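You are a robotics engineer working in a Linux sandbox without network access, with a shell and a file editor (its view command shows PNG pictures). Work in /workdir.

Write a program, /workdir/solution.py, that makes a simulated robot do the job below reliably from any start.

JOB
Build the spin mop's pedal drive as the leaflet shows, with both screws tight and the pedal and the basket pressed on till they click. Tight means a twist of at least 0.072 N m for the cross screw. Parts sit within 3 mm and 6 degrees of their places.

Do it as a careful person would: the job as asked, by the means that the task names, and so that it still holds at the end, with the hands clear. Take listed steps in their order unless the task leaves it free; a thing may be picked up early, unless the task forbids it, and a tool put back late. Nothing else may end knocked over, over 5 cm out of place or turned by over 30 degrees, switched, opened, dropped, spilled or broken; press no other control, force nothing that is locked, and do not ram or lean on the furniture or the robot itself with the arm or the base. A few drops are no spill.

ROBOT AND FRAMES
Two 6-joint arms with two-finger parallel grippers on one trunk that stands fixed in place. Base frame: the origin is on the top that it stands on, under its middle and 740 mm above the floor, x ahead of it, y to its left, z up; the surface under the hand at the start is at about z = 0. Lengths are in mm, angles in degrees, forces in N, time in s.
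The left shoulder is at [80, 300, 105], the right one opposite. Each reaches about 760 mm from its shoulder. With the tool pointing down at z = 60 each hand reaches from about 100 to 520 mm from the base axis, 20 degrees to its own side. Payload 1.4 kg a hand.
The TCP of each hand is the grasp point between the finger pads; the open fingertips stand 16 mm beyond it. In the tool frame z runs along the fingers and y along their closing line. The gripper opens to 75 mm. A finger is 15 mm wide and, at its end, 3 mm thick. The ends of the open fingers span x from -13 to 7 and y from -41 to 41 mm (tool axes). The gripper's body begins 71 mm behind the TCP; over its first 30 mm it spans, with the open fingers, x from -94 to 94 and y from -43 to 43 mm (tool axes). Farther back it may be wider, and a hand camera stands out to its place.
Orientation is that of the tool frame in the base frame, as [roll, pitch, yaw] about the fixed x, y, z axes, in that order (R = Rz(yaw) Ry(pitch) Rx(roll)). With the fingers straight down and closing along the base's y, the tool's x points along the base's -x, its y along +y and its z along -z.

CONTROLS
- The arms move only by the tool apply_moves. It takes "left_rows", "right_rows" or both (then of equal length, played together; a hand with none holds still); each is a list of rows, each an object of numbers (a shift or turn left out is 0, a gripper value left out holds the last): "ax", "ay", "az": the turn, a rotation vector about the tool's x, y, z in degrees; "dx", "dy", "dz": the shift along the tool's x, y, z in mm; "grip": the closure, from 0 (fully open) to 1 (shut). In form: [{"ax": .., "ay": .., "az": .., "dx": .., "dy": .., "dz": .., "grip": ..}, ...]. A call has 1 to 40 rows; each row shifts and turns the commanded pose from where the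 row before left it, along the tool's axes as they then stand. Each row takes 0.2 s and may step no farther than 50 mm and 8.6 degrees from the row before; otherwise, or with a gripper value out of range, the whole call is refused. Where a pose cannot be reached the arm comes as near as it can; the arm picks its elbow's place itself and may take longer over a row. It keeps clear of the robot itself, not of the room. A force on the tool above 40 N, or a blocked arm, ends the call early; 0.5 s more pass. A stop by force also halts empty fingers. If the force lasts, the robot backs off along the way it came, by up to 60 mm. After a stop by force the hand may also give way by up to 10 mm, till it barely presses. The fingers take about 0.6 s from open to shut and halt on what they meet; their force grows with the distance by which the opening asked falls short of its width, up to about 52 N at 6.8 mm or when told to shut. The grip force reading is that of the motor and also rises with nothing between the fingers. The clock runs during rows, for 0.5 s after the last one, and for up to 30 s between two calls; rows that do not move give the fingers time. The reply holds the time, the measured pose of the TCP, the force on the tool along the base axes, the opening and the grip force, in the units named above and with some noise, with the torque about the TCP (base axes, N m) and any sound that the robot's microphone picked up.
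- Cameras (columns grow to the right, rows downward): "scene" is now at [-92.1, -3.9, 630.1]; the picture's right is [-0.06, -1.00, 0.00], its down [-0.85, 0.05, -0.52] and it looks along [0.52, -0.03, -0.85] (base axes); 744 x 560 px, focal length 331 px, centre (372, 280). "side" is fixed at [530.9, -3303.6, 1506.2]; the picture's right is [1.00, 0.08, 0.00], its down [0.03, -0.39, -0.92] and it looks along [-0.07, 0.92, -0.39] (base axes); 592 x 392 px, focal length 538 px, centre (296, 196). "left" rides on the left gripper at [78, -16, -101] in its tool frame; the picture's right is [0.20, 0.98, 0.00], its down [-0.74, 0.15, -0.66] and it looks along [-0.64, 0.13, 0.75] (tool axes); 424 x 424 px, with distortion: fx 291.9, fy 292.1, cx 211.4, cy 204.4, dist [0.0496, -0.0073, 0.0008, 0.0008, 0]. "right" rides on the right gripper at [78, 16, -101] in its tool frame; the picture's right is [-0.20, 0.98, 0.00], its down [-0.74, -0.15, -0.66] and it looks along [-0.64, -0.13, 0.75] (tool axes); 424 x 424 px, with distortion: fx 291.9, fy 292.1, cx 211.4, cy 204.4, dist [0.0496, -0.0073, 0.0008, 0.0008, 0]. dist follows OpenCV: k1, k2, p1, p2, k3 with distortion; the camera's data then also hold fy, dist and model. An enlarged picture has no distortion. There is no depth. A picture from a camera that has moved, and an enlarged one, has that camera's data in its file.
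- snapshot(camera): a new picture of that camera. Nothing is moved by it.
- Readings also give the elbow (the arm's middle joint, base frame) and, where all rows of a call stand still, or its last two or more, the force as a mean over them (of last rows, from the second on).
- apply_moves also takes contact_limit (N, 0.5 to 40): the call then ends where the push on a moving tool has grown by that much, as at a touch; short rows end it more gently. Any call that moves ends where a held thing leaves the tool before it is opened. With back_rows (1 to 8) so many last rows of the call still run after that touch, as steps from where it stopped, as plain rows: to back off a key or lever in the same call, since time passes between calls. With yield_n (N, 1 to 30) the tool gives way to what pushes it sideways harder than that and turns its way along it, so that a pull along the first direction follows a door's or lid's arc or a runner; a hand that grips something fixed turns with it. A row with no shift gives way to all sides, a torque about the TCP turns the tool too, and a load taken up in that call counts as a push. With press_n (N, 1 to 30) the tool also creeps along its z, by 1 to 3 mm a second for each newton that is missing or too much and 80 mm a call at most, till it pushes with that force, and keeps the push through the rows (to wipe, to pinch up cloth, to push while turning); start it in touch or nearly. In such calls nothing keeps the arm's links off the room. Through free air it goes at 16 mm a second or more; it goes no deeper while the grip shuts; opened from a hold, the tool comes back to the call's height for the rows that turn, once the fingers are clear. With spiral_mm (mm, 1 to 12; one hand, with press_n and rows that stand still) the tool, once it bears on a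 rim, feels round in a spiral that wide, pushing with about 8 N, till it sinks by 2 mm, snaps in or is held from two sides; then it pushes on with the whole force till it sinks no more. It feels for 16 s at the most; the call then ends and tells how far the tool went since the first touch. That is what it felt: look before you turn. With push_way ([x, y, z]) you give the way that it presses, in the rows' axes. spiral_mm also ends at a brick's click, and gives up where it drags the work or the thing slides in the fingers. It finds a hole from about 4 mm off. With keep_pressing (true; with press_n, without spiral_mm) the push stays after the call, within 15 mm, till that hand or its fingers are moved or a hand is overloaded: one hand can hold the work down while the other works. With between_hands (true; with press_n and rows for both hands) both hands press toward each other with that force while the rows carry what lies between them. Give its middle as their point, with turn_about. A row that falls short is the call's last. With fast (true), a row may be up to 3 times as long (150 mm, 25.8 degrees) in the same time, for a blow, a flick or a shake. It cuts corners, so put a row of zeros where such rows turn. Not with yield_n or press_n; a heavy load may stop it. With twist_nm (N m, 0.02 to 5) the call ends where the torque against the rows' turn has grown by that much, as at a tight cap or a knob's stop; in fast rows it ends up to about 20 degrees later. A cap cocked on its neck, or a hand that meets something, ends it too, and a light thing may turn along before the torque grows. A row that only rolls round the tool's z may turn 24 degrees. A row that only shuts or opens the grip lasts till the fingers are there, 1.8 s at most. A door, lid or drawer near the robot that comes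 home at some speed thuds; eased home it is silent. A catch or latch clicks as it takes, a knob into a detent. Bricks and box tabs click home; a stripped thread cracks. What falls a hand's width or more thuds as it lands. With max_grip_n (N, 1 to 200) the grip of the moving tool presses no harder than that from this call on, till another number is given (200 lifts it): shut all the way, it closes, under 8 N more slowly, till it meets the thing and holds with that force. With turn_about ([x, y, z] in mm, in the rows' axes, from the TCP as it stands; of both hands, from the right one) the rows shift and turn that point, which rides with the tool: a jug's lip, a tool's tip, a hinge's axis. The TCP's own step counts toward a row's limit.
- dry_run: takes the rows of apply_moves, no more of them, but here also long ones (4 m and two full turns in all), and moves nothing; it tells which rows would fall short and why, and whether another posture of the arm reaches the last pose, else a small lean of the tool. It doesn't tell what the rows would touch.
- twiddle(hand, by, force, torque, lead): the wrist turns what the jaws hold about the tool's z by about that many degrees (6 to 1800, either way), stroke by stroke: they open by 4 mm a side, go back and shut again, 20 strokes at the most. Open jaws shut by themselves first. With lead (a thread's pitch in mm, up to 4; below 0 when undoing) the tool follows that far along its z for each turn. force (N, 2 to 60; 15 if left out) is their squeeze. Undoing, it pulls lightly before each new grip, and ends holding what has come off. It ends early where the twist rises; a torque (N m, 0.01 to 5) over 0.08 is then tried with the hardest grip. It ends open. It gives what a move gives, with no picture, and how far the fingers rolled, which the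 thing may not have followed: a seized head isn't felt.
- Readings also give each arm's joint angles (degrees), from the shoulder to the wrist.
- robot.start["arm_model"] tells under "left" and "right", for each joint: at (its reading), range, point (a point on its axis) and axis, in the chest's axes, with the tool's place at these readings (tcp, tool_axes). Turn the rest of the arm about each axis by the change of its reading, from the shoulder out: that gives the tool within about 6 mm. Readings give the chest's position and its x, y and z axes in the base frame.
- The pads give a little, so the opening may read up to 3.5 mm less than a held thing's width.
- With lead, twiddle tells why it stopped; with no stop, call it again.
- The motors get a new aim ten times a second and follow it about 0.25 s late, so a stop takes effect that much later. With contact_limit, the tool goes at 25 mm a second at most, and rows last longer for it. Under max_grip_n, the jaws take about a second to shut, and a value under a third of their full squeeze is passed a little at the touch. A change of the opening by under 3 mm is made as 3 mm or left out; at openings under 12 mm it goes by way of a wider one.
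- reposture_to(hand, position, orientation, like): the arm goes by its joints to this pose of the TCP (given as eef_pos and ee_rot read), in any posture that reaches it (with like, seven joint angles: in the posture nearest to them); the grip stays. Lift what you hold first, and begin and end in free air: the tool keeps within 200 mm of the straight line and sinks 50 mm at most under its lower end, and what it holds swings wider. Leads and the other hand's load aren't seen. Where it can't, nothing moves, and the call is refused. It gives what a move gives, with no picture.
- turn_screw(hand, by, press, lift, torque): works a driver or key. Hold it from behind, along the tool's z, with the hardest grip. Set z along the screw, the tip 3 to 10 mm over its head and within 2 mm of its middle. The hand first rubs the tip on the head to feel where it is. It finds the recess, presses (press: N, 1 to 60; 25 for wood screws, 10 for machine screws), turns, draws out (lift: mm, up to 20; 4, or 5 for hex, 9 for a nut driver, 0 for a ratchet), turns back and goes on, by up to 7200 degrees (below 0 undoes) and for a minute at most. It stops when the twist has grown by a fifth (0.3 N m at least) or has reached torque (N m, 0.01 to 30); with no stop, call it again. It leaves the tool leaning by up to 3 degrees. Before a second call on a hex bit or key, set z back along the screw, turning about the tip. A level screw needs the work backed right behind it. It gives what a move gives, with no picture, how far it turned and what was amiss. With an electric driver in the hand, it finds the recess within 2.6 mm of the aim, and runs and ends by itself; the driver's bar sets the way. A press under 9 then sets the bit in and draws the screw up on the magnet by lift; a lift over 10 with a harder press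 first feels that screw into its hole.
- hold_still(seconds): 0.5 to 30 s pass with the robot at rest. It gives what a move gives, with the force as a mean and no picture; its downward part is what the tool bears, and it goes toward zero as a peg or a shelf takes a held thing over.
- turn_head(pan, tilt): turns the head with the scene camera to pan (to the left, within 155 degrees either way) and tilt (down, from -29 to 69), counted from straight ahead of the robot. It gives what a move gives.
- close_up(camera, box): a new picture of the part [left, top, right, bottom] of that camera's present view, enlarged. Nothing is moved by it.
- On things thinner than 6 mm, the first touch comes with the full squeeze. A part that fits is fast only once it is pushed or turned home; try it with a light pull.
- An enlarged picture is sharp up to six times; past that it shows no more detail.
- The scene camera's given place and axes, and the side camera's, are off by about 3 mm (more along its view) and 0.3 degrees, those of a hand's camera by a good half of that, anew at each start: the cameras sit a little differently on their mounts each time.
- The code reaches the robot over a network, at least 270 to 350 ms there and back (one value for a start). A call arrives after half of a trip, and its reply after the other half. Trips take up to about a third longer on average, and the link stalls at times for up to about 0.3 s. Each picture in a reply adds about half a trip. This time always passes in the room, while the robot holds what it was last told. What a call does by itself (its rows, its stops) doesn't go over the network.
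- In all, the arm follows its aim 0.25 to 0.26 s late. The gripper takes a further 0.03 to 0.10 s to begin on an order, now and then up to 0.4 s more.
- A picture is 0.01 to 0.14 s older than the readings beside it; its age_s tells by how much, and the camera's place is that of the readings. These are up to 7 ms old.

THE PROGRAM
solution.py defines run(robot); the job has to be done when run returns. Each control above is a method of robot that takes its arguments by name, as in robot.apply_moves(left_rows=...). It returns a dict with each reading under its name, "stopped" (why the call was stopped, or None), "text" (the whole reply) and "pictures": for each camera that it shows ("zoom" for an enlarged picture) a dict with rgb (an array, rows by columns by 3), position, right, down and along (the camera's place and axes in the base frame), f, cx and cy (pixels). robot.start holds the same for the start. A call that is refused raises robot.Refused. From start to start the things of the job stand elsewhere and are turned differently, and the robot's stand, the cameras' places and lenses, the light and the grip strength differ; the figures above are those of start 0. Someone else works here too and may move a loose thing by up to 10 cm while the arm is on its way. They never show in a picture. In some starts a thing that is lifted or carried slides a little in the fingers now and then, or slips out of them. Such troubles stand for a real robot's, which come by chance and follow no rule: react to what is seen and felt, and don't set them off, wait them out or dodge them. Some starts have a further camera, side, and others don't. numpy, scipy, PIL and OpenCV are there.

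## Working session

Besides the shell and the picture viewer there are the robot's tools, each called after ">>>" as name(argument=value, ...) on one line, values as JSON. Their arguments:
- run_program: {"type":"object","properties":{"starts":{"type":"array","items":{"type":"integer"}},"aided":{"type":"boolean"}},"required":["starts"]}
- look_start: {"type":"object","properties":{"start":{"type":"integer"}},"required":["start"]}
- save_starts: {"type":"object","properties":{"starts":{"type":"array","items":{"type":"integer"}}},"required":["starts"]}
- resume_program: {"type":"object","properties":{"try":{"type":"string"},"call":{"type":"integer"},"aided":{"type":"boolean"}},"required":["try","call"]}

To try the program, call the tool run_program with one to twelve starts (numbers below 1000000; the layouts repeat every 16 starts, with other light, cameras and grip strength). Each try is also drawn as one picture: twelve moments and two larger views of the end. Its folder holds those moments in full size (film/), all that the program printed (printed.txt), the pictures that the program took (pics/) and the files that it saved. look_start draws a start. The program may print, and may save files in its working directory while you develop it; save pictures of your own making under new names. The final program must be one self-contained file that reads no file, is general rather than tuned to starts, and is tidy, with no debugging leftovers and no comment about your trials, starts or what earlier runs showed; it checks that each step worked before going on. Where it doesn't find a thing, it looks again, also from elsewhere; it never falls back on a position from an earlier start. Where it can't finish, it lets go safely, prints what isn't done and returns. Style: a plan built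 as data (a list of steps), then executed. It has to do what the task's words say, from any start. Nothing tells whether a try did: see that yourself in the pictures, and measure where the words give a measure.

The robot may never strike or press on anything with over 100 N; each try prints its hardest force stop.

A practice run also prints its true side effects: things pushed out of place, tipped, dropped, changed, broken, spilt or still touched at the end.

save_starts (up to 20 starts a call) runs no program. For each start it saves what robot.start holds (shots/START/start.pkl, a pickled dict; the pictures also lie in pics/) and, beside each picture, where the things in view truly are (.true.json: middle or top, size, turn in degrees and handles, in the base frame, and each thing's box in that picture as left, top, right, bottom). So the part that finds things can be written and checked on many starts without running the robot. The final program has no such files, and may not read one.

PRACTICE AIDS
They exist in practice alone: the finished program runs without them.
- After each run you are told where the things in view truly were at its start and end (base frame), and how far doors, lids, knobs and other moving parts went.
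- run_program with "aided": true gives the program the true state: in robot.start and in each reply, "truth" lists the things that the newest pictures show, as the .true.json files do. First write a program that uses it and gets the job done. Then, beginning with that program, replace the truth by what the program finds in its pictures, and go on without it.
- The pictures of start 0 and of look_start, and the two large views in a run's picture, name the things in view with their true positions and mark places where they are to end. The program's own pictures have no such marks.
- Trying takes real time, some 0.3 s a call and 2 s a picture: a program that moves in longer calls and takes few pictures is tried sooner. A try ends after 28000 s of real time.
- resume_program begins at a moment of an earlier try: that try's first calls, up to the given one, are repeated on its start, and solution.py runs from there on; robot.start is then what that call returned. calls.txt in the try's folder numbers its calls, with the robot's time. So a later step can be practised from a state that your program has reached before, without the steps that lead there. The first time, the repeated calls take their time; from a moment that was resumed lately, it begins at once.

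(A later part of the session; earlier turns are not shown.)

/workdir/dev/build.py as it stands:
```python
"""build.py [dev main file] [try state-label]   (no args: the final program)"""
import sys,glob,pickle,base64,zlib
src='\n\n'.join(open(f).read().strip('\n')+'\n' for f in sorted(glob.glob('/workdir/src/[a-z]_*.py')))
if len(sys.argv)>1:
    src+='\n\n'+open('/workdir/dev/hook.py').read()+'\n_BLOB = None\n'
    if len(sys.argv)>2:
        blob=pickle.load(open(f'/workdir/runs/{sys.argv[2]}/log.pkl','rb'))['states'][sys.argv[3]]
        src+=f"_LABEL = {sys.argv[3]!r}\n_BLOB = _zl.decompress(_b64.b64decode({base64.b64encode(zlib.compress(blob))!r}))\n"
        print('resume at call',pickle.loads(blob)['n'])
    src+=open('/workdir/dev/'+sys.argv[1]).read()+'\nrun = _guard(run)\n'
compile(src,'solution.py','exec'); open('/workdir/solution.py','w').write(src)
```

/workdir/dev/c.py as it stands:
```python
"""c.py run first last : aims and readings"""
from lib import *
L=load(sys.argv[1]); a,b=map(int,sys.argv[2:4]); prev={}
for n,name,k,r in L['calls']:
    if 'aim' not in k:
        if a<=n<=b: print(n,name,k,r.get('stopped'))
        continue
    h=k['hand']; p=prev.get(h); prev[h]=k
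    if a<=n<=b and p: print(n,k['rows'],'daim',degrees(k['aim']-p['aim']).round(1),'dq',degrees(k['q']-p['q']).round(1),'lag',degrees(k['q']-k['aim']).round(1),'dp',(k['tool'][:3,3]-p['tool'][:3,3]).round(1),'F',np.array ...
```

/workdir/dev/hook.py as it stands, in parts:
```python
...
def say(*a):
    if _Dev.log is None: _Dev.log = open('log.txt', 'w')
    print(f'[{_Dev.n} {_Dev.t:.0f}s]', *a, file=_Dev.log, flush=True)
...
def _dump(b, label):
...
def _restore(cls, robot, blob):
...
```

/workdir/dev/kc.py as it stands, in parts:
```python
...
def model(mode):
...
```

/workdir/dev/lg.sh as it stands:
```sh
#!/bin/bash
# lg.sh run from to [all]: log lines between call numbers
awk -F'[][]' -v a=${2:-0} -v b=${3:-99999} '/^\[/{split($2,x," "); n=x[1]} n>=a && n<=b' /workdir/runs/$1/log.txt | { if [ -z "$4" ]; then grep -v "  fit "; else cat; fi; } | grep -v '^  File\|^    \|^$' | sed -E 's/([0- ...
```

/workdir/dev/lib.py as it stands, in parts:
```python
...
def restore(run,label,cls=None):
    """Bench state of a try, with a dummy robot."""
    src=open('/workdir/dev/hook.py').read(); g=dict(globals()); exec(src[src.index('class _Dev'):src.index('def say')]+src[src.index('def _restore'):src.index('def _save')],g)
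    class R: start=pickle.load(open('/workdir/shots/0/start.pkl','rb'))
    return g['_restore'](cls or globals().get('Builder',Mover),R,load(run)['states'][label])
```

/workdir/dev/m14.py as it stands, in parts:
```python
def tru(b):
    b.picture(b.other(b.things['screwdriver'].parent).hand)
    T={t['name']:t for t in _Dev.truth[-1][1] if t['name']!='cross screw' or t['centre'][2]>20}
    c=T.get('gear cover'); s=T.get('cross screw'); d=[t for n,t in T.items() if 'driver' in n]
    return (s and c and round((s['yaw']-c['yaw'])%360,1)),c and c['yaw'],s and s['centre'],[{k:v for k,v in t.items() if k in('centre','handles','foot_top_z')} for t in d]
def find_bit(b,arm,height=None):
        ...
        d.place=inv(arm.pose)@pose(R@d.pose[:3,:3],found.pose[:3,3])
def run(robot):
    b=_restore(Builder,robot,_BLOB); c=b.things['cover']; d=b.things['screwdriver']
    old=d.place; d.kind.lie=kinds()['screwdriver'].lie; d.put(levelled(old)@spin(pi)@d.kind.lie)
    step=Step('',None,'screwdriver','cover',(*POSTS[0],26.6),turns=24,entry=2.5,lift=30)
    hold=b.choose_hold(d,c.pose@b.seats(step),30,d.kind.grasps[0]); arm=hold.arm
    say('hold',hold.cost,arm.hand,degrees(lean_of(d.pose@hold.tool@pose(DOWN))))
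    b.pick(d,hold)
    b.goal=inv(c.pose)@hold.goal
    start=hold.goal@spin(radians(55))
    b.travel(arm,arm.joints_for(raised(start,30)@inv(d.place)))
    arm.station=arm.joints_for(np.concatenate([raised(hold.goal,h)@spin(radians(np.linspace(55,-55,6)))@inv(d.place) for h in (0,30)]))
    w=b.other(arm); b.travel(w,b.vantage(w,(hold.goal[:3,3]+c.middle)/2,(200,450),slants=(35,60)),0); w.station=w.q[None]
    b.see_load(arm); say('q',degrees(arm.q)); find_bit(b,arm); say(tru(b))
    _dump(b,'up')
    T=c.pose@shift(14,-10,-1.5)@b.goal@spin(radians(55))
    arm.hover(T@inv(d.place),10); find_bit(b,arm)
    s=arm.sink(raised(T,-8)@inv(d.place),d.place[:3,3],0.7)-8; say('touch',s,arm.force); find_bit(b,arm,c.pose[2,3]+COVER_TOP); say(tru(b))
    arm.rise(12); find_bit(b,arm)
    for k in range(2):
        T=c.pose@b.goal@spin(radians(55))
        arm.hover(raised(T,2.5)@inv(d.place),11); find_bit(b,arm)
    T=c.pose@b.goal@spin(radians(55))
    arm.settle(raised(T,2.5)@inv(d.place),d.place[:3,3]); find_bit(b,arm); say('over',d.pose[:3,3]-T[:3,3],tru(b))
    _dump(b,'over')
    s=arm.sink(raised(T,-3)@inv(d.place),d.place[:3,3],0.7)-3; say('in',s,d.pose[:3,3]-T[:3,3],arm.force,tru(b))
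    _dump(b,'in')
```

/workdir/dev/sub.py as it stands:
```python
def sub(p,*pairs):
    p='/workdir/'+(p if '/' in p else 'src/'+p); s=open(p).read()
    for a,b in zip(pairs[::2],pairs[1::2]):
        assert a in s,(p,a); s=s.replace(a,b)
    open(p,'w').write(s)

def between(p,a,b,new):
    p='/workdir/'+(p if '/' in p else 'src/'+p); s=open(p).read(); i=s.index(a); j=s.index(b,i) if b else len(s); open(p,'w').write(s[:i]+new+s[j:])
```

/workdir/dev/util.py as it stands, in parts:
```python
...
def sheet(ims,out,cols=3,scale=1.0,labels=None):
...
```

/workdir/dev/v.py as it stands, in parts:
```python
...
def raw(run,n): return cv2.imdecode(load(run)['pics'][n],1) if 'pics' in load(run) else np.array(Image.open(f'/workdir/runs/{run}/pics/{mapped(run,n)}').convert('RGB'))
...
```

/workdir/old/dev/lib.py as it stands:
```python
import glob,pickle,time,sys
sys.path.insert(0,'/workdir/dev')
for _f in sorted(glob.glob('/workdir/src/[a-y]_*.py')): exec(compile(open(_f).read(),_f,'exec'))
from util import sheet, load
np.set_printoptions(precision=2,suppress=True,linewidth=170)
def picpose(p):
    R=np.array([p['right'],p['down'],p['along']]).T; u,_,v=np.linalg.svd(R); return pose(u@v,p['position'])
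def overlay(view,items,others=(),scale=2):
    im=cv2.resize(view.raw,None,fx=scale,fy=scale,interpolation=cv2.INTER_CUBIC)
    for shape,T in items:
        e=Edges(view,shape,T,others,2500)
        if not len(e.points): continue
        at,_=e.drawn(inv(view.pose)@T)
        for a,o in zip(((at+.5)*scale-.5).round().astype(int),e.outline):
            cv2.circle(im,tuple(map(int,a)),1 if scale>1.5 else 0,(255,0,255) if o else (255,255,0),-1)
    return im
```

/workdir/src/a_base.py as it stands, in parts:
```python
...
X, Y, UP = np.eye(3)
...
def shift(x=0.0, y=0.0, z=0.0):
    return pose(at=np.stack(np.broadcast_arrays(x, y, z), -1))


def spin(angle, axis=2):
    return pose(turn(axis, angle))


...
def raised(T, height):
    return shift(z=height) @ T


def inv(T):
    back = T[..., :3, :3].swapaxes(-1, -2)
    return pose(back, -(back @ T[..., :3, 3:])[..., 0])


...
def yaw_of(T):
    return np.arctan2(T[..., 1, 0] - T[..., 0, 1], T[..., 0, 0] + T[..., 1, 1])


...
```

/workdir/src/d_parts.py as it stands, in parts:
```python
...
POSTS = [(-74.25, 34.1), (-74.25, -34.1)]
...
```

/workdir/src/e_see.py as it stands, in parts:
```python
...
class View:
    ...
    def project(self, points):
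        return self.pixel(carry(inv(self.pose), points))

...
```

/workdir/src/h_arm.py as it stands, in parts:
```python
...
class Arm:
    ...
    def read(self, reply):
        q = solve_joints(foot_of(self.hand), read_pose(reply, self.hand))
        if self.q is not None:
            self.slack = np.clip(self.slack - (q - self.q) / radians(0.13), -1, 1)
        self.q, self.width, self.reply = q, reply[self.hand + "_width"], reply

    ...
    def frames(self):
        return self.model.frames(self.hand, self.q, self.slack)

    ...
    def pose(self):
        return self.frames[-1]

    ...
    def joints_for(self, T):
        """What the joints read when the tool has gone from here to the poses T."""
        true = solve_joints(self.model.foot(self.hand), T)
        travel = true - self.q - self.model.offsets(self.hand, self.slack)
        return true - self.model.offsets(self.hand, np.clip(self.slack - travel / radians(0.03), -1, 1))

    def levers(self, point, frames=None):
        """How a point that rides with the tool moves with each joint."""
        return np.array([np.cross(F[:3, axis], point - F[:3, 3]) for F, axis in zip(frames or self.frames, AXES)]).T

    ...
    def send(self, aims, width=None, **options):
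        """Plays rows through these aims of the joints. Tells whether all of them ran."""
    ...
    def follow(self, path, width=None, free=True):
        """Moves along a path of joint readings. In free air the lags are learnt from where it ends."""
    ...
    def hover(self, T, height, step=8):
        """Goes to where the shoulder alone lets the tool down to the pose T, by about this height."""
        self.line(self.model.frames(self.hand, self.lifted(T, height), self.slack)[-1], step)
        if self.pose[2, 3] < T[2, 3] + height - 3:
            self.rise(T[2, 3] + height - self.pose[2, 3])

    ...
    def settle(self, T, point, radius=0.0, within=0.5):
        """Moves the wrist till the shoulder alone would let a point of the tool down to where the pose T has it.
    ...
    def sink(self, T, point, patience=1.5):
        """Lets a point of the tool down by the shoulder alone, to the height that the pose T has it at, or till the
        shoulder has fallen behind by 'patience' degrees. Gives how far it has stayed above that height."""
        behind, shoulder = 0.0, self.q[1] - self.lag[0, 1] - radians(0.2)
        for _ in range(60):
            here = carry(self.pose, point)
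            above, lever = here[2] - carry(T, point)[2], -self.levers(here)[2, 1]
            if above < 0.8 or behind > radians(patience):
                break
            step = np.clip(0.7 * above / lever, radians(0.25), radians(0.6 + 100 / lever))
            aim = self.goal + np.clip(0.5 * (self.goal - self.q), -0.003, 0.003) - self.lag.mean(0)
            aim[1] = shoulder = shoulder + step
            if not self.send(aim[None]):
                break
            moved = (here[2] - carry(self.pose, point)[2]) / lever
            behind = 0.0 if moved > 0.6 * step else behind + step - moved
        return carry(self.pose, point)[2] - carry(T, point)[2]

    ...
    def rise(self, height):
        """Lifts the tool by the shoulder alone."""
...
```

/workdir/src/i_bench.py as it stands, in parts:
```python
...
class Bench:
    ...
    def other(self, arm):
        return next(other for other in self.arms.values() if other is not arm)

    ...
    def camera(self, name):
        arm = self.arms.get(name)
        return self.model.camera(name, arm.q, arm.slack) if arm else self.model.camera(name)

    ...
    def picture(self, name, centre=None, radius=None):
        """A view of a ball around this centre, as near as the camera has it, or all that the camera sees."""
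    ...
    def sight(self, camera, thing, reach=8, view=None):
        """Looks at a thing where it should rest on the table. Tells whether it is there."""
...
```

```bash
cd /workdir; dev/lg.sh 039_start16
```

```text
[665 0s] hold 10.16 left 7.99
[672 1107s] settled after 1
[678 1113s] pick short -2.39 miss [-0.56 1.39 2.2 ]
[679 1115s] closed 32.7
[685 1127s] q [-84.01 13.78 -2.18 -66.95 64.45 34.93]
[687 1127s] bit 687 0.66 0.72 1.0 miss [-4.7 3.04 0.02] axis [ 3.08 -1.42] [-0.88 -0.36]
[688 1127s] (267.0, 66.0, [253.0, -130.0, 34.0], [{'centre': [250.0, -130.0, 175.0], 'foot_top_z': [72.0, 278.0], 'handles': [[255.0, -133.0, 231.0]]}])
[688 1127s] === STATE up
[693 1135s] bit 693 0.90 0.91 1.0 miss [-0.88 -0.65 0.02] axis [2.06 0.53] [0.23 0.6 ]
[697 1140s] touch -1.47 [-0.4 3.3 1.9]
[699 1140s] bit 699 0.88 0.90 1.0 miss [-0.4 -0.85 1.72] axis [ 1.74 -0.65] [ 0.42 -0.42]
[700 1140s] (267.0, 66.0, [253.0, -130.0, 34.0], [{'centre': [271.0, -121.0, 141.0], 'foot_top_z': [38.0, 244.0], 'handles': [[276.0, -123.0, 198.0]]}])
[706 1148s] bit 706 0.91 0.92 1.0 miss [-0.34 -0.27 0.02] axis [ 1.81 -1.05] [0.76 0.48]
[709 1151s] bit 709 0.88 0.88 1.0 miss [0.46 0.68 0.01] axis [ 1.11 -1.47] [-0.06 0.67]
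[712 1154s] bit 712 0.88 0.89 1.0 miss [-0.72 -0.16 0.01] axis [ 1.59 -0.71] [0.21 1.12]
[715 1162s] settled after 3
[717 1162s] bit 717 0.89 0.90 1.0 miss [-0.14 0.17 0.01] axis [ 1.53 -1.17] [0.39 0.94]
[718 1162s] over [ 0.23 -1.48 15.13] (267.0, 66.0, [253.0, -130.0, 34.0], [{'centre': [254.0, -131.0, 157.0], 'foot_top_z': [54.0, 260.0], 'handles': [[259.0, -132.0, 213.0]]}])
[718 1162s] === STATE over
[723 1168s] in 3.13 [ 0.15 -2.49 3.14] [-0.9 0. 1.9] (267.0, 66.0, [253.0, -130.0, 34.0], [{'centre': [255.0, -134.0, 145.0], 'foot_top_z': [42.0, 248.0], 'handles': [[259.0, -136.0, 202.0]]}])
[723 1168s] === STATE in
[723 1168s] cpu 4.76
```

```bash
cd /workdir/dev; python c.py 039_start16 713 723; python c.py 039_start16 694 705;  python - <<'EOF'
from v import *
im=raw('039_start16',723); b=restore('039_start16','in'); l=b.lenses['right']; l.pose=b.camera('right'); p=l.project(b.things['screwdriver'].pose[:3,3]).astype(int)
sheet([raw('039_start16',717),cv2.resize(im[p[1]-35:p[1]+35,p[0]-35:p[0]+35],(424,424),interpolation=cv2.INTER_CUBIC)],'a.png',2,1,['a','b'])
EOF
```

```text
713 7 daim [-0.3 -0.6  0.2  0.4 -0.3 -0.1] dq [-0.1 -0.1 -0.  -0.  -0.  -0. ] lag [-0.1  0.2  0.7 -0.5 -0.4 -0.3] dp [-0.1  0.   0.3] F [-0. -1. -1.] w 32.3
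714 7 daim [-0.1 -0.1 -0.   0.1 -0.  -0. ] dq [ 0.   0.  -0.2  0.1 -0.   0. ] lag [ 0.   0.3  0.5 -0.5 -0.4 -0.3] dp [ 0.  -0.5  1.2] F [-0. -1. -1.] w 32.3
715 7 daim [ 0.   0.  -0.2  0.3 -0.   0. ] dq [-0.  -0.  -0.   0.1 -0.  -0.4] lag [-0.   0.3  0.7 -0.6 -0.4 -0.7] dp [ 0.   0.4 -0.3] F [-0. -3.  1.] w 32.3
719 1 daim [-0.   1.3 -0.  -0.4 -0.3  0.1] dq [ 0.1  0.4  0.   0.4 -0.4  0.4] lag [ 0.1 -0.6  0.8  0.3 -0.5 -0.4] dp [-0.3 -0.7 -4.4] F [-1.  0. -0.] w 32.3
720 1 daim [-0.1  0.8 -0.  -0.2  0.2 -0.2] dq [-0.2  1.1 -0.1 -0.6  0.3 -0.2] lag [-0.  -0.3  0.7 -0.1 -0.5 -0.4] dp [ 0.8 -2.7 -7. ] F [-0.  1. -1.] w 32.3
721 1 daim [ 0.1  0.6  0.   0.3 -0.1  0.1] dq [ 0.1  0.1 -0.1  0.4  0.1  0.3] lag [-0.  -0.9  0.6 -0.  -0.3 -0.2] dp [ 0.   0.  -0.5] F [-1.  2.  2.] w 32.3
722 1 daim [-0.   0.6  0.1 -0.2 -0.  -0.1] dq [-0.1  0.1  0.  -0.5 -0.  -0.2] lag [-0.1 -1.3  0.5 -0.3 -0.3 -0.4] dp [ 0.1 -0.9 -0.2] F [-1.  0.  2.] w 32.3
694 1 daim [ 0.1  1.8  0.1  0.  -0.3 -0.1] dq [ 0.   0.5 -0.   0.2 -0.3 -0.1] lag [-0.  -0.5  0.4  0.2 -0.3 -0.2] dp [-0.2 -0.9 -3.3] F [-1.  1. -1.] w 32.3
695 1 daim [-0.   0.8  0.  -0.1  0.1  0.1] dq [-0.   1.   0.  -0.   0.1  0.1] lag [-0.  -0.4  0.4  0.2 -0.4 -0.2] dp [ 0.5 -1.7 -7.3] F [ 0.  2. -0.] w 32.3
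696 1 daim [ 0.   0.7 -0.   0.  -0.  -0. ] dq [ 0.   0.1  0.  -0.1 -0.  -0.1] lag [-0.  -1.   0.4  0.1 -0.4 -0.2] dp [ 0.  -0.2 -0.4] F [-2.  3.  1.] w 32.3
697 1 daim [-0.   0.7 -0.   0.   0.   0. ] dq [-0.   0.4  0.2 -1.3  0.6 -0.3] lag [-0.  -1.3  0.6 -1.2  0.2 -0.6] dp [ 1.3 -1.3 -0.7] F [-0.  3.  2.] w 32.3
701 3 daim [ 0.  -3.7  0.   0.   0.   0. ] dq [ 0.  -1.7 -0.   1.  -0.2  0.2] lag [ 0.   0.7  0.6 -0.1  0.  -0.4] dp [-1.1  4.3  9.5] F [ 1. -2. -1.] w 32.3
702 3 daim [ 0.  -0.4  0.   0.   0.   0. ] dq [ 0.  -0.  -0.1  0.4 -0.2 -0.1] lag [ 0.   1.1  0.5  0.3 -0.1 -0.5] dp [-0.3  0.4 -0.4] F [-1.  0. -3.] w 32.3
703 3 daim [ 0.  -0.2  0.   0.   0.   0. ] dq [ 0.  -0.2  0.1 -0.1 -0.1 -0.1] lag [ 0.   1.1  0.6  0.2 -0.3 -0.5] dp [-0.2  0.5  0.9] F [-0. -2. -1.] w 32.3
704 3 daim [ 0.  -0.2  0.   0.   0.   0. ] dq [ 0.  -0.2 -0.1  0.3 -0.1  0.1] lag [ 0.1  1.1  0.5  0.5 -0.4 -0.4] dp [-0.2  0.3  0.9] F [ 1. -1. -2.] w 32.3
```

View /workdir/pics/a.png

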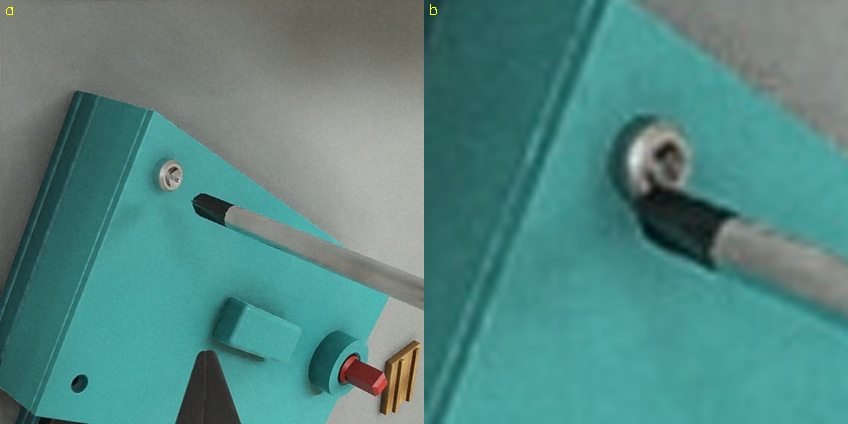

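```bash
cd /workdir; python - <<'EOF'
import sys; sys.path.insert(0,'/workdir/dev')
from sub import *
sub('h_arm.py','if not self.send(aim[None]):','if not self.send(np.linspace(self.aim, aim, 4)[1:]):')
s=open('dev/m14.py').read()
s=s[:s.index('def run(')]+'''
def engage(b,arm,ang):
    c=b.things['cover']; d=arm.load; nudge=np.zeros(3)
    for k in range(8):
        T=pose(at=nudge)@c.pose@b.goal@spin(radians(ang))
        arm.hover(raised(T,2.5)@inv(d.place),8); find_bit(b,arm)
        T=pose(at=nudge)@c.pose@b.goal@spin(radians(ang))
        arm.settle(raised(T,2.5)@inv(d.place),d.place[:3,3],within=0.6)
        s=arm.sink(raised(T,-2)@inv(d.place),d.place[:3,3],0.5)-2; say('felt',d.pose[:3,3]-(c.pose@b.goal)[:3,3]); keep=d.place; find_bit(b,arm)
        miss=d.pose[:3,3]-(c.pose@b.goal)[:3,3]; say('in',s,miss,arm.force,tru(b))
        if norm(miss[:2])<1.5: return
        d.place=keep; nudge-=0.5*np.clip(miss,-2.5,2.5)*[1,1,0]; arm.rise(9)
def sweep_it(b,arm,angs,F):
    c=b.things['cover']; d=arm.load
    for a0,a in zip(angs,angs[1:]):
        T=c.pose@shift(*b.goal[:3,3]); T[:3,:3]=b.R0
        q=arm.joints_for(T@spin(radians(np.linspace(a0,a,6)[1:]))@inv(d.place))
        aims=[p-arm.lag.mean(0)-F*UP@arm.levers(T[:3,3],b.model.frames(arm.hand,p))/arm.STIFFNESS for p in q]
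        arm.send(np.array(aims)); b.sight(b.other(arm).hand,c,8); b.picture(b.other(arm).hand,T[:3,3],10)
        say('a',a,'F',F,'yaw',degrees(yaw_of(d.pose@inv(T))).round(1),'tip',(d.pose-T)[:3,3].round(1),arm.force,arm.reply[arm.hand+'_wrist_torque'],'Mtip',round(arm.reply[arm.hand+'_wrist_torque'][2]+np.cross(arm.pose[:3,3]-T[:3,3],arm.force)[2]/1000,3),tru(b)[:3])
def run(robot):
    b=_restore(Builder,robot,_BLOB); c=b.things['cover']; d=b.things['screwdriver']; arm=d.parent
    engage(b,arm,55); b.R0=(c.pose@b.goal)[:3,:3]; _dump(b,'in')
    for F in (4,7,10): sweep_it(b,arm,[55,55],F)
    sweep_it(b,arm,list(range(55,-56,-10)),10); _dump(b,'swept')
'''
open('dev/m15.py','w').write(s)
EOF
python dev/build.py m15.py 039_start16 over
```

```text
resume at call 718
```

>>> resume_program(try="039_start16", call=718, aided=true)

```text
start 16: the program ran to its end; ended at 1249 s after 76 calls; force stops 0; side effects: wj md driver is still touched; picture: runs/040_start16/film.png
truly, at the start (base frame, mm): gear housing middle [406.0, -62.0, 18.0], turned -104.0 degrees; toothed bar middle [83.0, 128.0, 10.0], turned 140.0 degrees; return spring middle [401.0, 127.0, 12.0], turned 106.0 degrees; yellow gear middle [336.0, -227.0, 15.0], turned -73.0 degrees; red spindle middle [394.0, -335.0, 32.0], turned -108.0 degrees; white gear middle [275.0, 192.0, 15.0], turned 54.0 degrees; gear cover middle [410.0, 322.0, 19.0], turned 103.0 degrees; spin basket middle [543.0, -256.0, 31.0], turned 88.0 degrees; pedal middle [361.0, -454.0, 8.0], turned -17.0 degrees; screw block middle [249.0, -336.0, 6.0], turned -90.0 degrees; spring rest middle [401.0, 126.0, 5.0], turned -74.0 degrees; leaflet middle [615.0, 150.0, 133.0], turned -90.0 degrees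; cross screwdriver middle [200.0, -60.0, 15.0], turned -121.0 degrees
truly, at the end (base frame, mm): gear housing middle [341.0, -89.0, 18.0], turned 65.0 degrees; toothed bar middle [334.0, -140.0, 15.0], turned 66.0 degrees; red spindle middle [337.0, -21.0, 37.0], turned -49.0 degrees; gear cover middle [314.0, -77.0, 32.0], turned 65.0 degrees; cross screw middle [253.0, -130.0, 34.0], turned -33.0 degrees; spin basket middle [543.0, -256.0, 31.0], turned 88.0 degrees; pedal middle [361.0, -454.0, 8.0], turned -17.0 degrees; cross screwdriver middle [255.0, -131.0, 145.0], turned 44.0 degrees; screw block middle [249.0, -336.0, 6.0], turned -90.0 degrees; spring rest middle [401.0, 127.0, 5.0], turned -74.0 degrees
```

```bash
cd /workdir; dev/lg.sh 040_start16
```

```text
[721 1166s] bit 721 0.88 0.88 1.0 miss [ 0.38 -0.33 0.01] axis [ 1.15 -0.93] [0.16 1.09]
[732 1192s] settled after 11
[735 1196s] felt [ 0.51 -1.06 3.45]
[737 1196s] bit 737 0.87 0.87 1.0 miss [0.02 1.3 0.01] axis [ 1.04 -2.13] [-0.03 0.39]
[738 1196s] in 3.44 [0.61 0.19 3.54] [-1.3 3.2 0.8] (267.0, 66.0, [253.0, -130.0, 34.0], [{'centre': [254.0, -130.0, 145.0], 'foot_top_z': [42.0, 248.0], 'handles': [[258.0, -132.0, 202.0]]}])
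[738 1196s] === STATE in
[742 1200s] a 55 F 4 yaw 55.4 tip [ 0.6 -0.5 2.8] [-0.7 -4. 4.9] [0.13, -0.07, 0.02] Mtip 0.02 (267.0, 66.0, [253.0, -130.0, 34.0])
[746 1203s] a 55 F 7 yaw 55.2 tip [ 1.2 -1.5 2. ] [-0.6 -0.6 7.2] [0.15, -0.02, 0.01] Mtip 0.00 (267.0, 66.0, [253.0, -130.0, 34.0])
[750 1207s] a 55 F 10 yaw 54.9 tip [ 0.2 -2.1 1.2] [-0.2 1.3 8.4] [0.07, -0.05, 0.07] Mtip 0.06 (268.0, 65.0, [252.0, -130.0, 34.0])
[754 1210s] a 45 F 10 yaw 45.3 tip [-0.3 -0.9 0.4] [ 0.5 -2.3 9.5] [0.09, -0.05, 0.08] Mtip 0.08 (268.0, 65.0, [252.0, -130.0, 34.0])
[758 1214s] a 35 F 10 yaw 35.4 tip [-0.7 0.4 -0.4] [-1.4 -1.6 9.2] [0.05, 0.0, 0.09] Mtip 0.09 (268.0, 65.0, [252.0, -130.0, 34.0])
[762 1218s] a 25 F 10 yaw 25.4 tip [-1.1 0.8 -0.5] [ 0. -1.4 10.2] [0.1, 0.01, 0.07] Mtip 0.07 (268.0, 65.0, [253.0, -130.0, 34.0])
[766 1221s] a 15 F 10 yaw 15.2 tip [-1.1 1.6 -1.1] [-0.4 -0.7 10.3] [0.15, 0.04, 0.07] Mtip 0.07 (267.0, 66.0, [253.0, -130.0, 34.0])
[770 1225s] a 5 F 10 yaw 5.4 tip [-0.9 1.2 -1. ] [-0.1 -0.3 9.2] [0.04, 0.0, 0.07] Mtip 0.07 (267.0, 66.0, [253.0, -130.0, 34.0])
[774 1229s] a -5 F 10 yaw -4.4 tip [-1. 2.1 -0.8] [-1.6 0.6 9.4] [-0.18, -0.09, 0.07] Mtip 0.07 (264.0, 65.0, [253.0, -130.0, 34.0])
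[778 1232s] a -15 F 10 yaw -14.4 tip [-0.3 1.5 0.2] [-1.2 0.5 10.1] [0.1, -0.05, 0.09] Mtip 0.09 (263.0, 65.0, [253.0, -130.0, 34.0])
[782 1236s] a -25 F 10 yaw -24.1 tip [0.6 0.7 0.3] [-3.2 3.2 9.9] [0.09, -0.01, 0.04] Mtip 0.04 (262.0, 65.0, [253.0, -130.0, 34.0])
[786 1240s] a -35 F 10 yaw -33.9 tip [0.7 0.2 0.6] [-3.7 2.8 8.5] [0.08, -0.06, 0.03] Mtip 0.03 (262.0, 65.0, [253.0, -130.0, 34.0])
[790 1244s] a -45 F 10 yaw -44.2 tip [1.6 0.5 1. ] [-2.4 2.2 8.8] [0.06, -0.02, 0.06] Mtip 0.06 (262.0, 65.0, [253.0, -130.0, 34.0])
[794 1247s] a -55 F 10 yaw -54.5 tip [2.4 1. 0.3] [-4.7 1.4 9.7] [0.19, -0.09, 0.06] Mtip 0.06 (262.0, 65.0, [253.0, -130.0, 34.0])
[794 1247s] === STATE swept
[794 1247s] cpu 6.80
```

```bash
cd /workdir/dev; python v.py 040_start16 r741 r749 r757 r765 r769 r773 r777 r785 r793
```

```text
(no output)
```

View /workdir/pics/a.png

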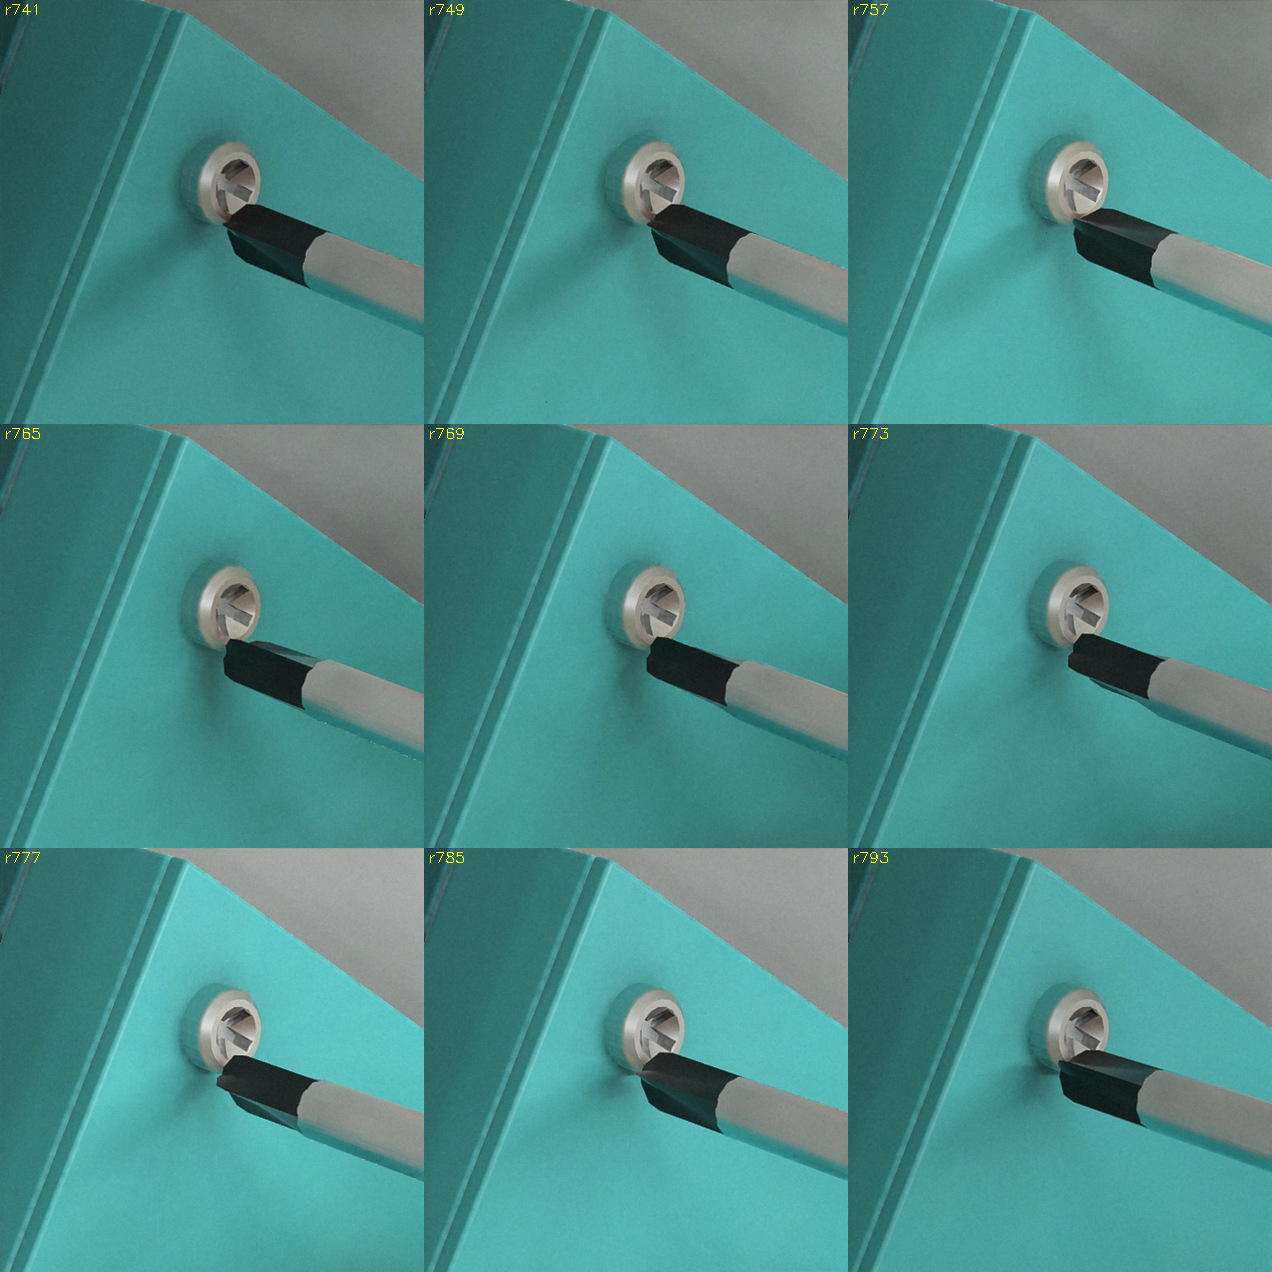

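```bash
cd /workdir; python - <<'EOF'
import sys; sys.path.insert(0,'/workdir/dev')
from sub import *
sub('dev/m15.py',"    engage(b,arm,55); b.R0","    say(b.goal[:3,3]); b.goal[:3,3]=*POSTS[0],26.6; engage(b,arm,55); b.R0",
"_dump(b,'swept')","""_dump(b,'swept')
    for again in range(2):
        sweep_it(b,arm,[-55,-52],4); sweep_it(b,arm,[-52,-52],0); arm.rise(10)
        arm.follow(arm.joints_for(raised(c.pose@b.goal,13)@spin(radians(np.linspace(-50,55,20)))@inv(d.place)))
        engage(b,arm,55); b.R0=(c.pose@b.goal)[:3,:3]
        for F in (5,10): sweep_it(b,arm,[55,55],F)
        sweep_it(b,arm,list(range(55,-56,-10)),10); _dump(b,f'swept{again}')""",
"arm.force,arm.reply[arm.hand+'_wrist_torque'],'Mtip'","arm.force,'Mtip'","say('in',s,miss,arm.force,tru(b))","say('in',s,miss,arm.force)")
EOF
python dev/build.py m15.py 039_start16 over
```

```text
resume at call 718
```

>>> resume_program(try="039_start16", call=718, aided=true)

```text
start 16: the program ran to its end; ended at 1663 s after 401 calls; force stops 0; side effects: wj md driver is still touched; picture: runs/041_start16/film.png
truly, at the start (base frame, mm): gear housing middle [406.0, -62.0, 18.0], turned -104.0 degrees; toothed bar middle [83.0, 128.0, 10.0], turned 140.0 degrees; return spring middle [401.0, 127.0, 12.0], turned 106.0 degrees; yellow gear middle [336.0, -227.0, 15.0], turned -73.0 degrees; red spindle middle [394.0, -335.0, 32.0], turned -108.0 degrees; white gear middle [275.0, 192.0, 15.0], turned 54.0 degrees; gear cover middle [410.0, 322.0, 19.0], turned 103.0 degrees; spin basket middle [543.0, -256.0, 31.0], turned 88.0 degrees; pedal middle [361.0, -454.0, 8.0], turned -17.0 degrees; screw block middle [249.0, -336.0, 6.0], turned -90.0 degrees; spring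 rest middle [401.0, 126.0, 5.0], turned -74.0 degrees; leaflet middle [615.0, 150.0, 133.0], turned -90.0 degrees; cross screwdriver middle [200.0, -60.0, 15.0], turned -121.0 degrees
truly, at the end (base frame, mm): gear housing middle [334.0, -193.0, 18.0], turned 3.0 degrees; toothed bar middle [286.0, -211.0, 15.0], turned 4.0 degrees; gear cover middle [332.0, -164.0, 32.0], turned 3.0 degrees; cross screw middle [257.0, -134.0, 34.0], turned -117.0 degrees; spin basket middle [543.0, -256.0, 31.0], turned 88.0 degrees; pedal middle [361.0, -454.0, 8.0], turned -17.0 degrees; cross screwdriver middle [252.0, -128.0, 141.0], turned 49.0 degrees; screw block middle [249.0, -336.0, 6.0], turned -90.0 degrees; spring rest middle [401.0, 127.0, 5.0], turned -74.0 degrees
```

```bash
cd /workdir; dev/lg.sh 041_start16 | cut -c1-130
```

```text
[718 0s] [-73.21 31.26 26.35]
[721 1166s] bit 721 0.88 0.89 1.0 miss [0.72 0.46 0.01] axis [ 1.13 -1.61] [0.15 0.61]
[733 1194s] settled after 12
[734 1195s] felt [-0.19 -2.07 6.79]
[736 1195s] bit 736 0.88 0.87 1.0 miss [-0.3 0.48 0.01] axis [ 1.03 -1.94] [-0.09 0.3 ]
[736 1195s] in 6.78 [-0.42 -1.65 6.89] [-1.4 1.7 0.2]
[740 1200s] bit 740 0.87 0.87 1.0 miss [-1.25 -0.52 -0. ] axis [ 1.1 -1.64] [-0.01 1.03]
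[751 1226s] settled after 11
[753 1228s] felt [0.81 1.36 3.26]
[755 1228s] bit 755 0.88 0.87 1.0 miss [0.6 1.34 0.02] axis [ 0.7 -2.41] [0.1 0.49]
[755 1228s] in 3.26 [1.32 2.84 3.33] [-0.9 2.3 1.3]
[759 1233s] bit 759 0.89 0.88 1.0 miss [0.9 0.72 0.01] axis [ 0.74 -1.33] [0.02 0.91]
[760 1236s] settled after 1
[764 1242s] felt [-0.04 -1.04 1.33]
[766 1242s] bit 766 0.89 0.89 1.0 miss [-0.5 -0.42 0.03] axis [1.72 1.32] [-0.12 -0.72]
[766 1242s] in 1.33 [-0.47 -1.51 1.38] [-1.2 3.5 0.1]
[770 1246s] bit 770 0.86 0.86 1.0 miss [-0.85 0.15 0.01] axis [ 0.97 -2. ] [-0.01 0.55]
[771 1250s] settled after 1
[772 1251s] felt [-0.32 -0.89 5.41]
[774 1251s] bit 774 0.89 0.89 1.0 miss [0.22 0.05 0.01] axis [ 1.05 -2.23] [0.53 0.36]
[774 1251s] in 5.40 [-0.08 -0.84 5.43] [-0.4 -1.9 1.1]
[774 1251s] === STATE in
[778 1255s] a 55 F 4 yaw 54.5 tip [-0.4 -0.1 1.3] [-0.1 -0.8 3.9] Mtip -0.03 (268.0, 65.0, [253.0, -130.0, 34.0])
[782 1258s] a 55 F 7 yaw 54.4 tip [-1.7 -0.9 -0. ] [0.4 0.8 6.5] Mtip -0.04 (268.0, 65.0, [253.0, -130.0, 34.0])
[786 1262s] a 55 F 10 yaw 54.2 tip [-2.5 -0.8 -0.9] [-0.1 1.1 9.1] Mtip -0.05 (268.0, 65.0, [253.0, -129.0, 34.0])
[790 1266s] a 45 F 10 yaw 44.9 tip [-2.8 -0.3 -2.7] [-1.1 -2.7 9.1] Mtip 0.12 (270.0, 65.0, [252.0, -129.0, 34.0])
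[794 1269s] a 35 F 10 yaw 35.6 tip [-3.1 0.7 -3.1] [-0.4 -2.5 8.6] Mtip 0.10 (268.0, 65.0, [252.0, -129.0, 34.0])
[798 1273s] a 25 F 10 yaw 25.7 tip [-2.8 1.4 -3.4] [-0.6 -2. 9.6] Mtip 0.18 (258.0, 65.0, [252.0, -129.0, 34.0])
[802 1276s] a 15 F 10 yaw 16.2 tip [-3.3 2.4 -3.8] [-0.7 -1.8 8.6] Mtip 0.20 (249.0, 65.0, [253.0, -129.0, 34.0])
[806 1280s] a 5 F 10 yaw 6.1 tip [-2.2 1.8 -3.6] [-1.3 -1.3 10.3] Mtip 0.18 (243.0, 61.0, [253.0, -130.0, 34.0])
[810 1284s] a -5 F 10 yaw -3.7 tip [-2.5 2.9 -2.9] [-2.3 2.1 7.9] Mtip 0.24 (241.0, 53.0, [254.0, -131.0, 34.0])
[814 1287s] a -15 F 10 yaw -13.7 tip [-1.1 2.6 -2.5] [-3.1 1.2 7.7] Mtip 0.21 (240.0, 44.0, [255.0, -132.0, 34.0])
[818 1291s] a -25 F 10 yaw -23.5 tip [ 0.2 2.2 -2.2] [-2.3 1.3 8.2] Mtip 0.22 (240.0, 34.0, [255.0, -132.0, 34.0])
[822 1294s] a -35 F 10 yaw -33.3 tip [ 1.8 1.8 -1.5] [-3.6 1.4 6.9] Mtip 0.26 (240.0, 24.0, [256.0, -132.0, 34.0])
[826 1298s] a -45 F 10 yaw -43.1 tip [ 2.6 0.5 -1.3] [-3.1 2.3 8.1] Mtip 0.17 (240.0, 14.0, [255.0, -134.0, 34.0])
[830 1301s] a -55 F 10 yaw -54.3 tip [ 4.5 1.3 -1.6] [-4.9 0.8 8.7] Mtip 0.16 (240.0, 3.0, [256.0, -134.0, 34.0])
[830 1301s] === STATE swept
[834 1305s] a -52 F 4 yaw -51.9 tip [ 2.4 -0.7 0.2] [ 3.6 -3.1 4.2] Mtip -0.04 (240.0, 3.0, [256.0, -134.0, 34.0])
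[838 1308s] a -52 F 0 yaw -51.9 tip [ 2.4 -1.8 1.7] [ 2. -0.9 0. ] Mtip -0.00 (240.0, 3.0, [256.0, -134.0, 34.0])
[845 1320s] bit 845 0.90 0.92 1.0 miss [-0.3 0.87 0.01] axis [ 0.79 -1.93] [0.14 0.73]
[848 1328s] settled after 3
[852 1334s] felt [ 0.98 -2.91 2.38]
[854 1334s] bit 854 0.84 0.86 1.0 miss [ 0.14 -0.72 0.04] axis [1.59 1.35] [ 0.24 -0.12]
[854 1334s] in 2.37 [ 1.12 -3.63 2.41] [-1. 3.8 -0.3]
[858 1338s] bit 858 0.90 0.91 1.0 miss [-0.02 0.1 0.03] axis [ 0.51 -1.8 ] [0.17 0.54]
[867 1360s] settled after 9
[872 1367s] felt [0.05 2.01 0.21]
[874 1367s] bit 874 0.88 0.90 1.0 miss [-0.56 1.06 0.04] axis [ 0.97 -2.28] [ 0.25 -0.63]
[874 1367s] in 0.21 [-0.51 3.06 0.26] [0.1 2.7 0.4]
[880 1374s] bit 880 0.90 0.91 1.0 miss [-1.15 0.4 0.02] axis [ 0.66 -2.02] [-0.14 0.55]
[882 1380s] settled after 2
[884 1382s] felt [-0.44 -0.02 4.19]
[886 1382s] bit 886 0.88 0.90 1.0 miss [0.52 1.01 0.05] axis [ 0.78 -2.98] [ 0.53 -0.54]
[886 1382s] in 4.18 [0.07 0.99 4.23] [-0.7 2.6 0. ]
[890 1386s] a 55 F 5 yaw 55.0 tip [0. 1. 3.1] [-0.6 -3.2 6.8] Mtip -0.07 (240.0, 3.0, [256.0, -133.0, 34.0])
[894 1389s] a 55 F 10 yaw 54.6 tip [0.1 0.4 1.6] [-0.2 -0.7 9.7] Mtip -0.00 (240.0, 3.0, [256.0, -133.0, 34.0])
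[898 1393s] a 45 F 10 yaw 45.4 tip [-1. 0.9 0.4] [-0.3 -2.6 9.3] Mtip 0.11 (240.0, 3.0, [256.0, -133.0, 34.0])
[902 1396s] a 35 F 10 yaw 35.4 tip [-1.4 1.7 -0. ] [-0.2 -2. 9.6] Mtip 0.06 (240.0, 3.0, [256.0, -133.0, 34.0])
[906 1400s] a 25 F 10 yaw 25.4 tip [-1.2 2.4 -0.4] [-0.5 -1.2 9.5] Mtip 0.09 (240.0, 3.0, [256.0, -133.0, 34.0])
[910 1403s] a 15 F 10 yaw 15.6 tip [-1.2 1.9 -1. ] [-0.6 0.4 8.8] Mtip 0.05 (240.0, 3.0, [256.0, -133.0, 34.0])
[914 1407s] a 5 F 10 yaw 5.7 tip [-1. 2.3 -1.3] [-0.9 1.1 7.6] Mtip 0.05 (240.0, 3.0, [256.0, -133.0, 34.0])
[918 1410s] a -5 F 10 yaw -4.0 tip [-0.4 1.9 -0. ] [-1.2 1.3 8.4] Mtip 0.05 (240.0, 3.0, [256.0, -133.0, 34.0])
[922 1414s] a -15 F 10 yaw -14.4 tip [-0.1 1.7 0.4] [-3. 2. 8.5] Mtip 0.03 (240.0, 3.0, [256.0, -133.0, 34.0])
[926 1417s] a -25 F 10 yaw -23.9 tip [0.7 1.6 0.9] [-2. 1.6 8. ] Mtip 0.01 (240.0, 3.0, [256.0, -133.0, 34.0])
[930 1421s] a -35 F 10 yaw -34.1 tip [1.7 1.4 0.9] [-1.6 1.5 8.8] Mtip 0.06 (240.0, 3.0, [256.0, -133.0, 34.0])
[934 1424s] a -45 F 10 yaw -44.0 tip [2. 1.4 1.2] [-3.2 2.1 8.2] Mtip 0.03 (240.0, 3.0, [256.0, -133.0, 34.0])
[938 1428s] a -55 F 10 yaw -54.5 tip [2.7 2.2 1.3] [-5.4 1.3 8.8] Mtip 0.05 (240.0, 3.0, [256.0, -133.0, 34.0])
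[938 1428s] === STATE swept0
[942 1431s] a -52 F 4 yaw -52.2 tip [ 0.3 -0.2 2.9] [ 3.2 -2.2 5.1] Mtip -0.02 (240.0, 3.0, [256.0, -133.0, 34.0])
[946 1435s] a -52 F 0 yaw -52.1 tip [ 0.8 -1.6 4.4] [ 2.4 -0.8 1. ] Mtip -0.04 (240.0, 3.0, [256.0, -133.0, 34.0])
[952 1446s] bit 952 0.91 0.93 1.0 miss [-3.7 1.91 0.04] axis [ 1.94 -2.09] [0.3 0.49]
[958 1460s] settled after 6
[962 1466s] felt [ 1.39 -2.84 2.11]
[964 1466s] bit 964 0.87 0.88 1.0 miss [ 0.07 -1.54 0.05] axis [2.51 2.45] [1.09 0.18]
[964 1466s] in 2.11 [ 1.46 -4.38 2.16] [-0.2 4. -0.6]
[969 1472s] bit 969 0.90 0.92 1.0 miss [ 0.11 -0.41 0.01] axis [ 0.43 -0.59] [0.03 1.55]
[974 1484s] settled after 5
[977 1488s] felt [ 0.12 -2.33 3.06]
[979 1488s] bit 979 0.83 0.85 1.0 miss [-0.11 -1.17 0.04] axis [1.4 2.66] [-0.26 0.32]
[979 1488s] in 3.06 [ 0.02 -3.5 3.1 ] [-0.2 4.1 -1. ]
[984 1494s] bit 984 0.91 0.92 1.0 miss [-0.32 -0.28 0.02] axis [ 0.5 -1.35] [-0.05 0.77]
[989 1506s] settled after 5
[993 1512s] felt [0.45 2.74 0.25]
[995 1512s] bit 995 0.89 0.90 1.0 miss [-0.35 0.23 0.06] axis [ 0.53 -3.64] [ 0.6 -1.34]
[995 1512s] in 0.24 [0.1 2.97 0.31] [-0.5 0.5 1.6]
[999 1516s] bit 999 0.9 0.90 1.0 miss [0.31 0.02 0.04] axis [ 0.17 -1.95] [-0.01 0.4 ]
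[1005 1531s] settled after 6
[1010 1538s] felt [-0.45 1.78 -0.01]
[1012 1538s] bit 1012 0.87 0.89 1.0 miss [-0.02 0.59 0.05] axis [ 0.28 -2.7 ] [ 0.05 -0.81]
[1012 1538s] in -0.01 [-0.47 2.36 0.04] [-0.2 3.4 1. ]
[1016 1542s] bit 1016 0.90 0.92 1.0 miss [-0.93 -0.16 0.04] axis [ 0.63 -1.91] [0.25 0.43]
[1017 1546s] settled after 1
[1022 1553s] felt [-0.71 1.57 0.04]
[1024 1553s] bit 1024 0.88 0.89 1.0 miss [0.22 0.47 0.05] axis [ 0.59 -2.98] [ 0.72 -0.69]
[1024 1553s] in 0.03 [-0.49 2.05 0.09] [-0.7 3.8 -0.3]
[1029 1559s] bit 1029 0.91 0.92 1.0 miss [0.52 0.86 0.02] axis [ 0.23 -1.35] [-0.01 0.88]
[1033 1569s] settled after 4
[1036 1574s] felt [ 1.15 -3.21 2.98]
[1038 1574s] bit 1038 0.86 0.87 1.0 miss [-0.35 -0.98 0.03] axis [1.23 0.9 ] [-0.21 -0.56]
[1038 1574s] in 2.98 [ 0.8 -4.2 3.01] [-0.1 5.8 -0.9]
[1043 1579s] bit 1043 0.91 0.92 1.0 miss [ 0.01 -0.09 0.05] axis [ 0.22 -2.35] [0.04 0.01]
[1051 1598s] settled after 8
[1053 1601s] felt [-0.2 -1.96 3.97]
[1055 1601s] bit 1055 0.90 0.91 1.0 miss [ 0.01 -0.09 0.03] axis [ 0.36 -1.87] [-0.02 0.41]
[1055 1601s] in 3.97 [-0.19 -2.06 4. ] [-1. 4.1 -0.2]
[1062 1610s] bit 1062 0.91 0.92 1.0 miss [-0.75 -0.77 0.04] axis [ 0.44 -1.55] [0.09 0.57]
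[1063 1613s] settled after 1
[1064 1615s] felt [-0.27 -2.55 8.2 ]
[1066 1615s] bit 1066 0.91 0.92 1.0 miss [0.28 0.11 0.02] axis [ 0.38 -1.26] [0.22 1.12]
[1066 1615s] in 8.20 [ 0.02 -2.44 8.22] [0.4 1.1 0. ]
[1071 1619s] a 55 F 5 yaw 54.3 tip [-2.3 7.3 -0.7] [-0.4 4. 5.2] Mtip -0.03 (240.0, 3.0, [257.0, -134.0, 34.0])
[1075 1623s] a 55 F 10 yaw 54.2 tip [-2.7 7.2 -2.1] [-1. 2.4 8.7] Mtip -0.01 (240.0, 3.0, [257.0, -134.0, 34.0])
[1079 1626s] a 45 F 10 yaw 44.7 tip [-2.3 5.4 -3.4] [-2.1 0.3 7.8] Mtip 0.05 (240.0, 3.0, [257.0, -134.0, 34.0])
[1083 1630s] a 35 F 10 yaw 35.0 tip [-2.4 5.3 -3.8] [-0.6 -0.4 9. ] Mtip 0.03 (240.0, 3.0, [257.0, -134.0, 34.0])
[1087 1633s] a 25 F 10 yaw 24.9 tip [-2.1 4.6 -3.9] [-0.7 -1.3 9.4] Mtip 0.06 (240.0, 3.0, [257.0, -134.0, 34.0])
[1091 1637s] a 15 F 10 yaw 15.2 tip [-2.4 3.6 -4.4] [-0.5 0.5 8.1] Mtip 0.05 (240.0, 3.0, [257.0, -134.0, 34.0])
[1095 1640s] a 5 F 10 yaw 5.3 tip [-2.4 2.8 -3.8] [-1. -2.2 8.9] Mtip 0.05 (240.0, 3.0, [257.0, -134.0, 34.0])
[1099 1644s] a -5 F 10 yaw -4.8 tip [-2.9 3.3 -3.5] [-0.8 0.5 8.6] Mtip 0.03 (240.0, 3.0, [257.0, -134.0, 34.0])
[1103 1647s] a -15 F 10 yaw -14.4 tip [-3.1 3.2 -3.2] [-0.6 1.3 8.3] Mtip 0.06 (240.0, 3.0, [257.0, -134.0, 34.0])
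[1107 1651s] a -25 F 10 yaw -24.6 tip [-3.8 2.9 -2.8] [-0.6 0. 9. ] Mtip 0.06 (240.0, 3.0, [257.0, -134.0, 34.0])
[1111 1654s] a -35 F 10 yaw -34.4 tip [-3.7 3.1 -2.7] [-2.4 1.6 7.8] Mtip 0.01 (240.0, 3.0, [257.0, -134.0, 34.0])
[1115 1658s] a -45 F 10 yaw -43.8 tip [-2.9 3.7 -2.8] [-3.9 3.9 7.1] Mtip 0.05 (240.0, 3.0, [257.0, -134.0, 34.0])
[1119 1661s] a -55 F 10 yaw -54.4 tip [-2.2 5.1 -3.1] [-4.9 1.4 8.4] Mtip 0.05 (240.0, 3.0, [257.0, -134.0, 34.0])
[1119 1661s] === STATE swept1
[1119 1661s] cpu 23.02
```

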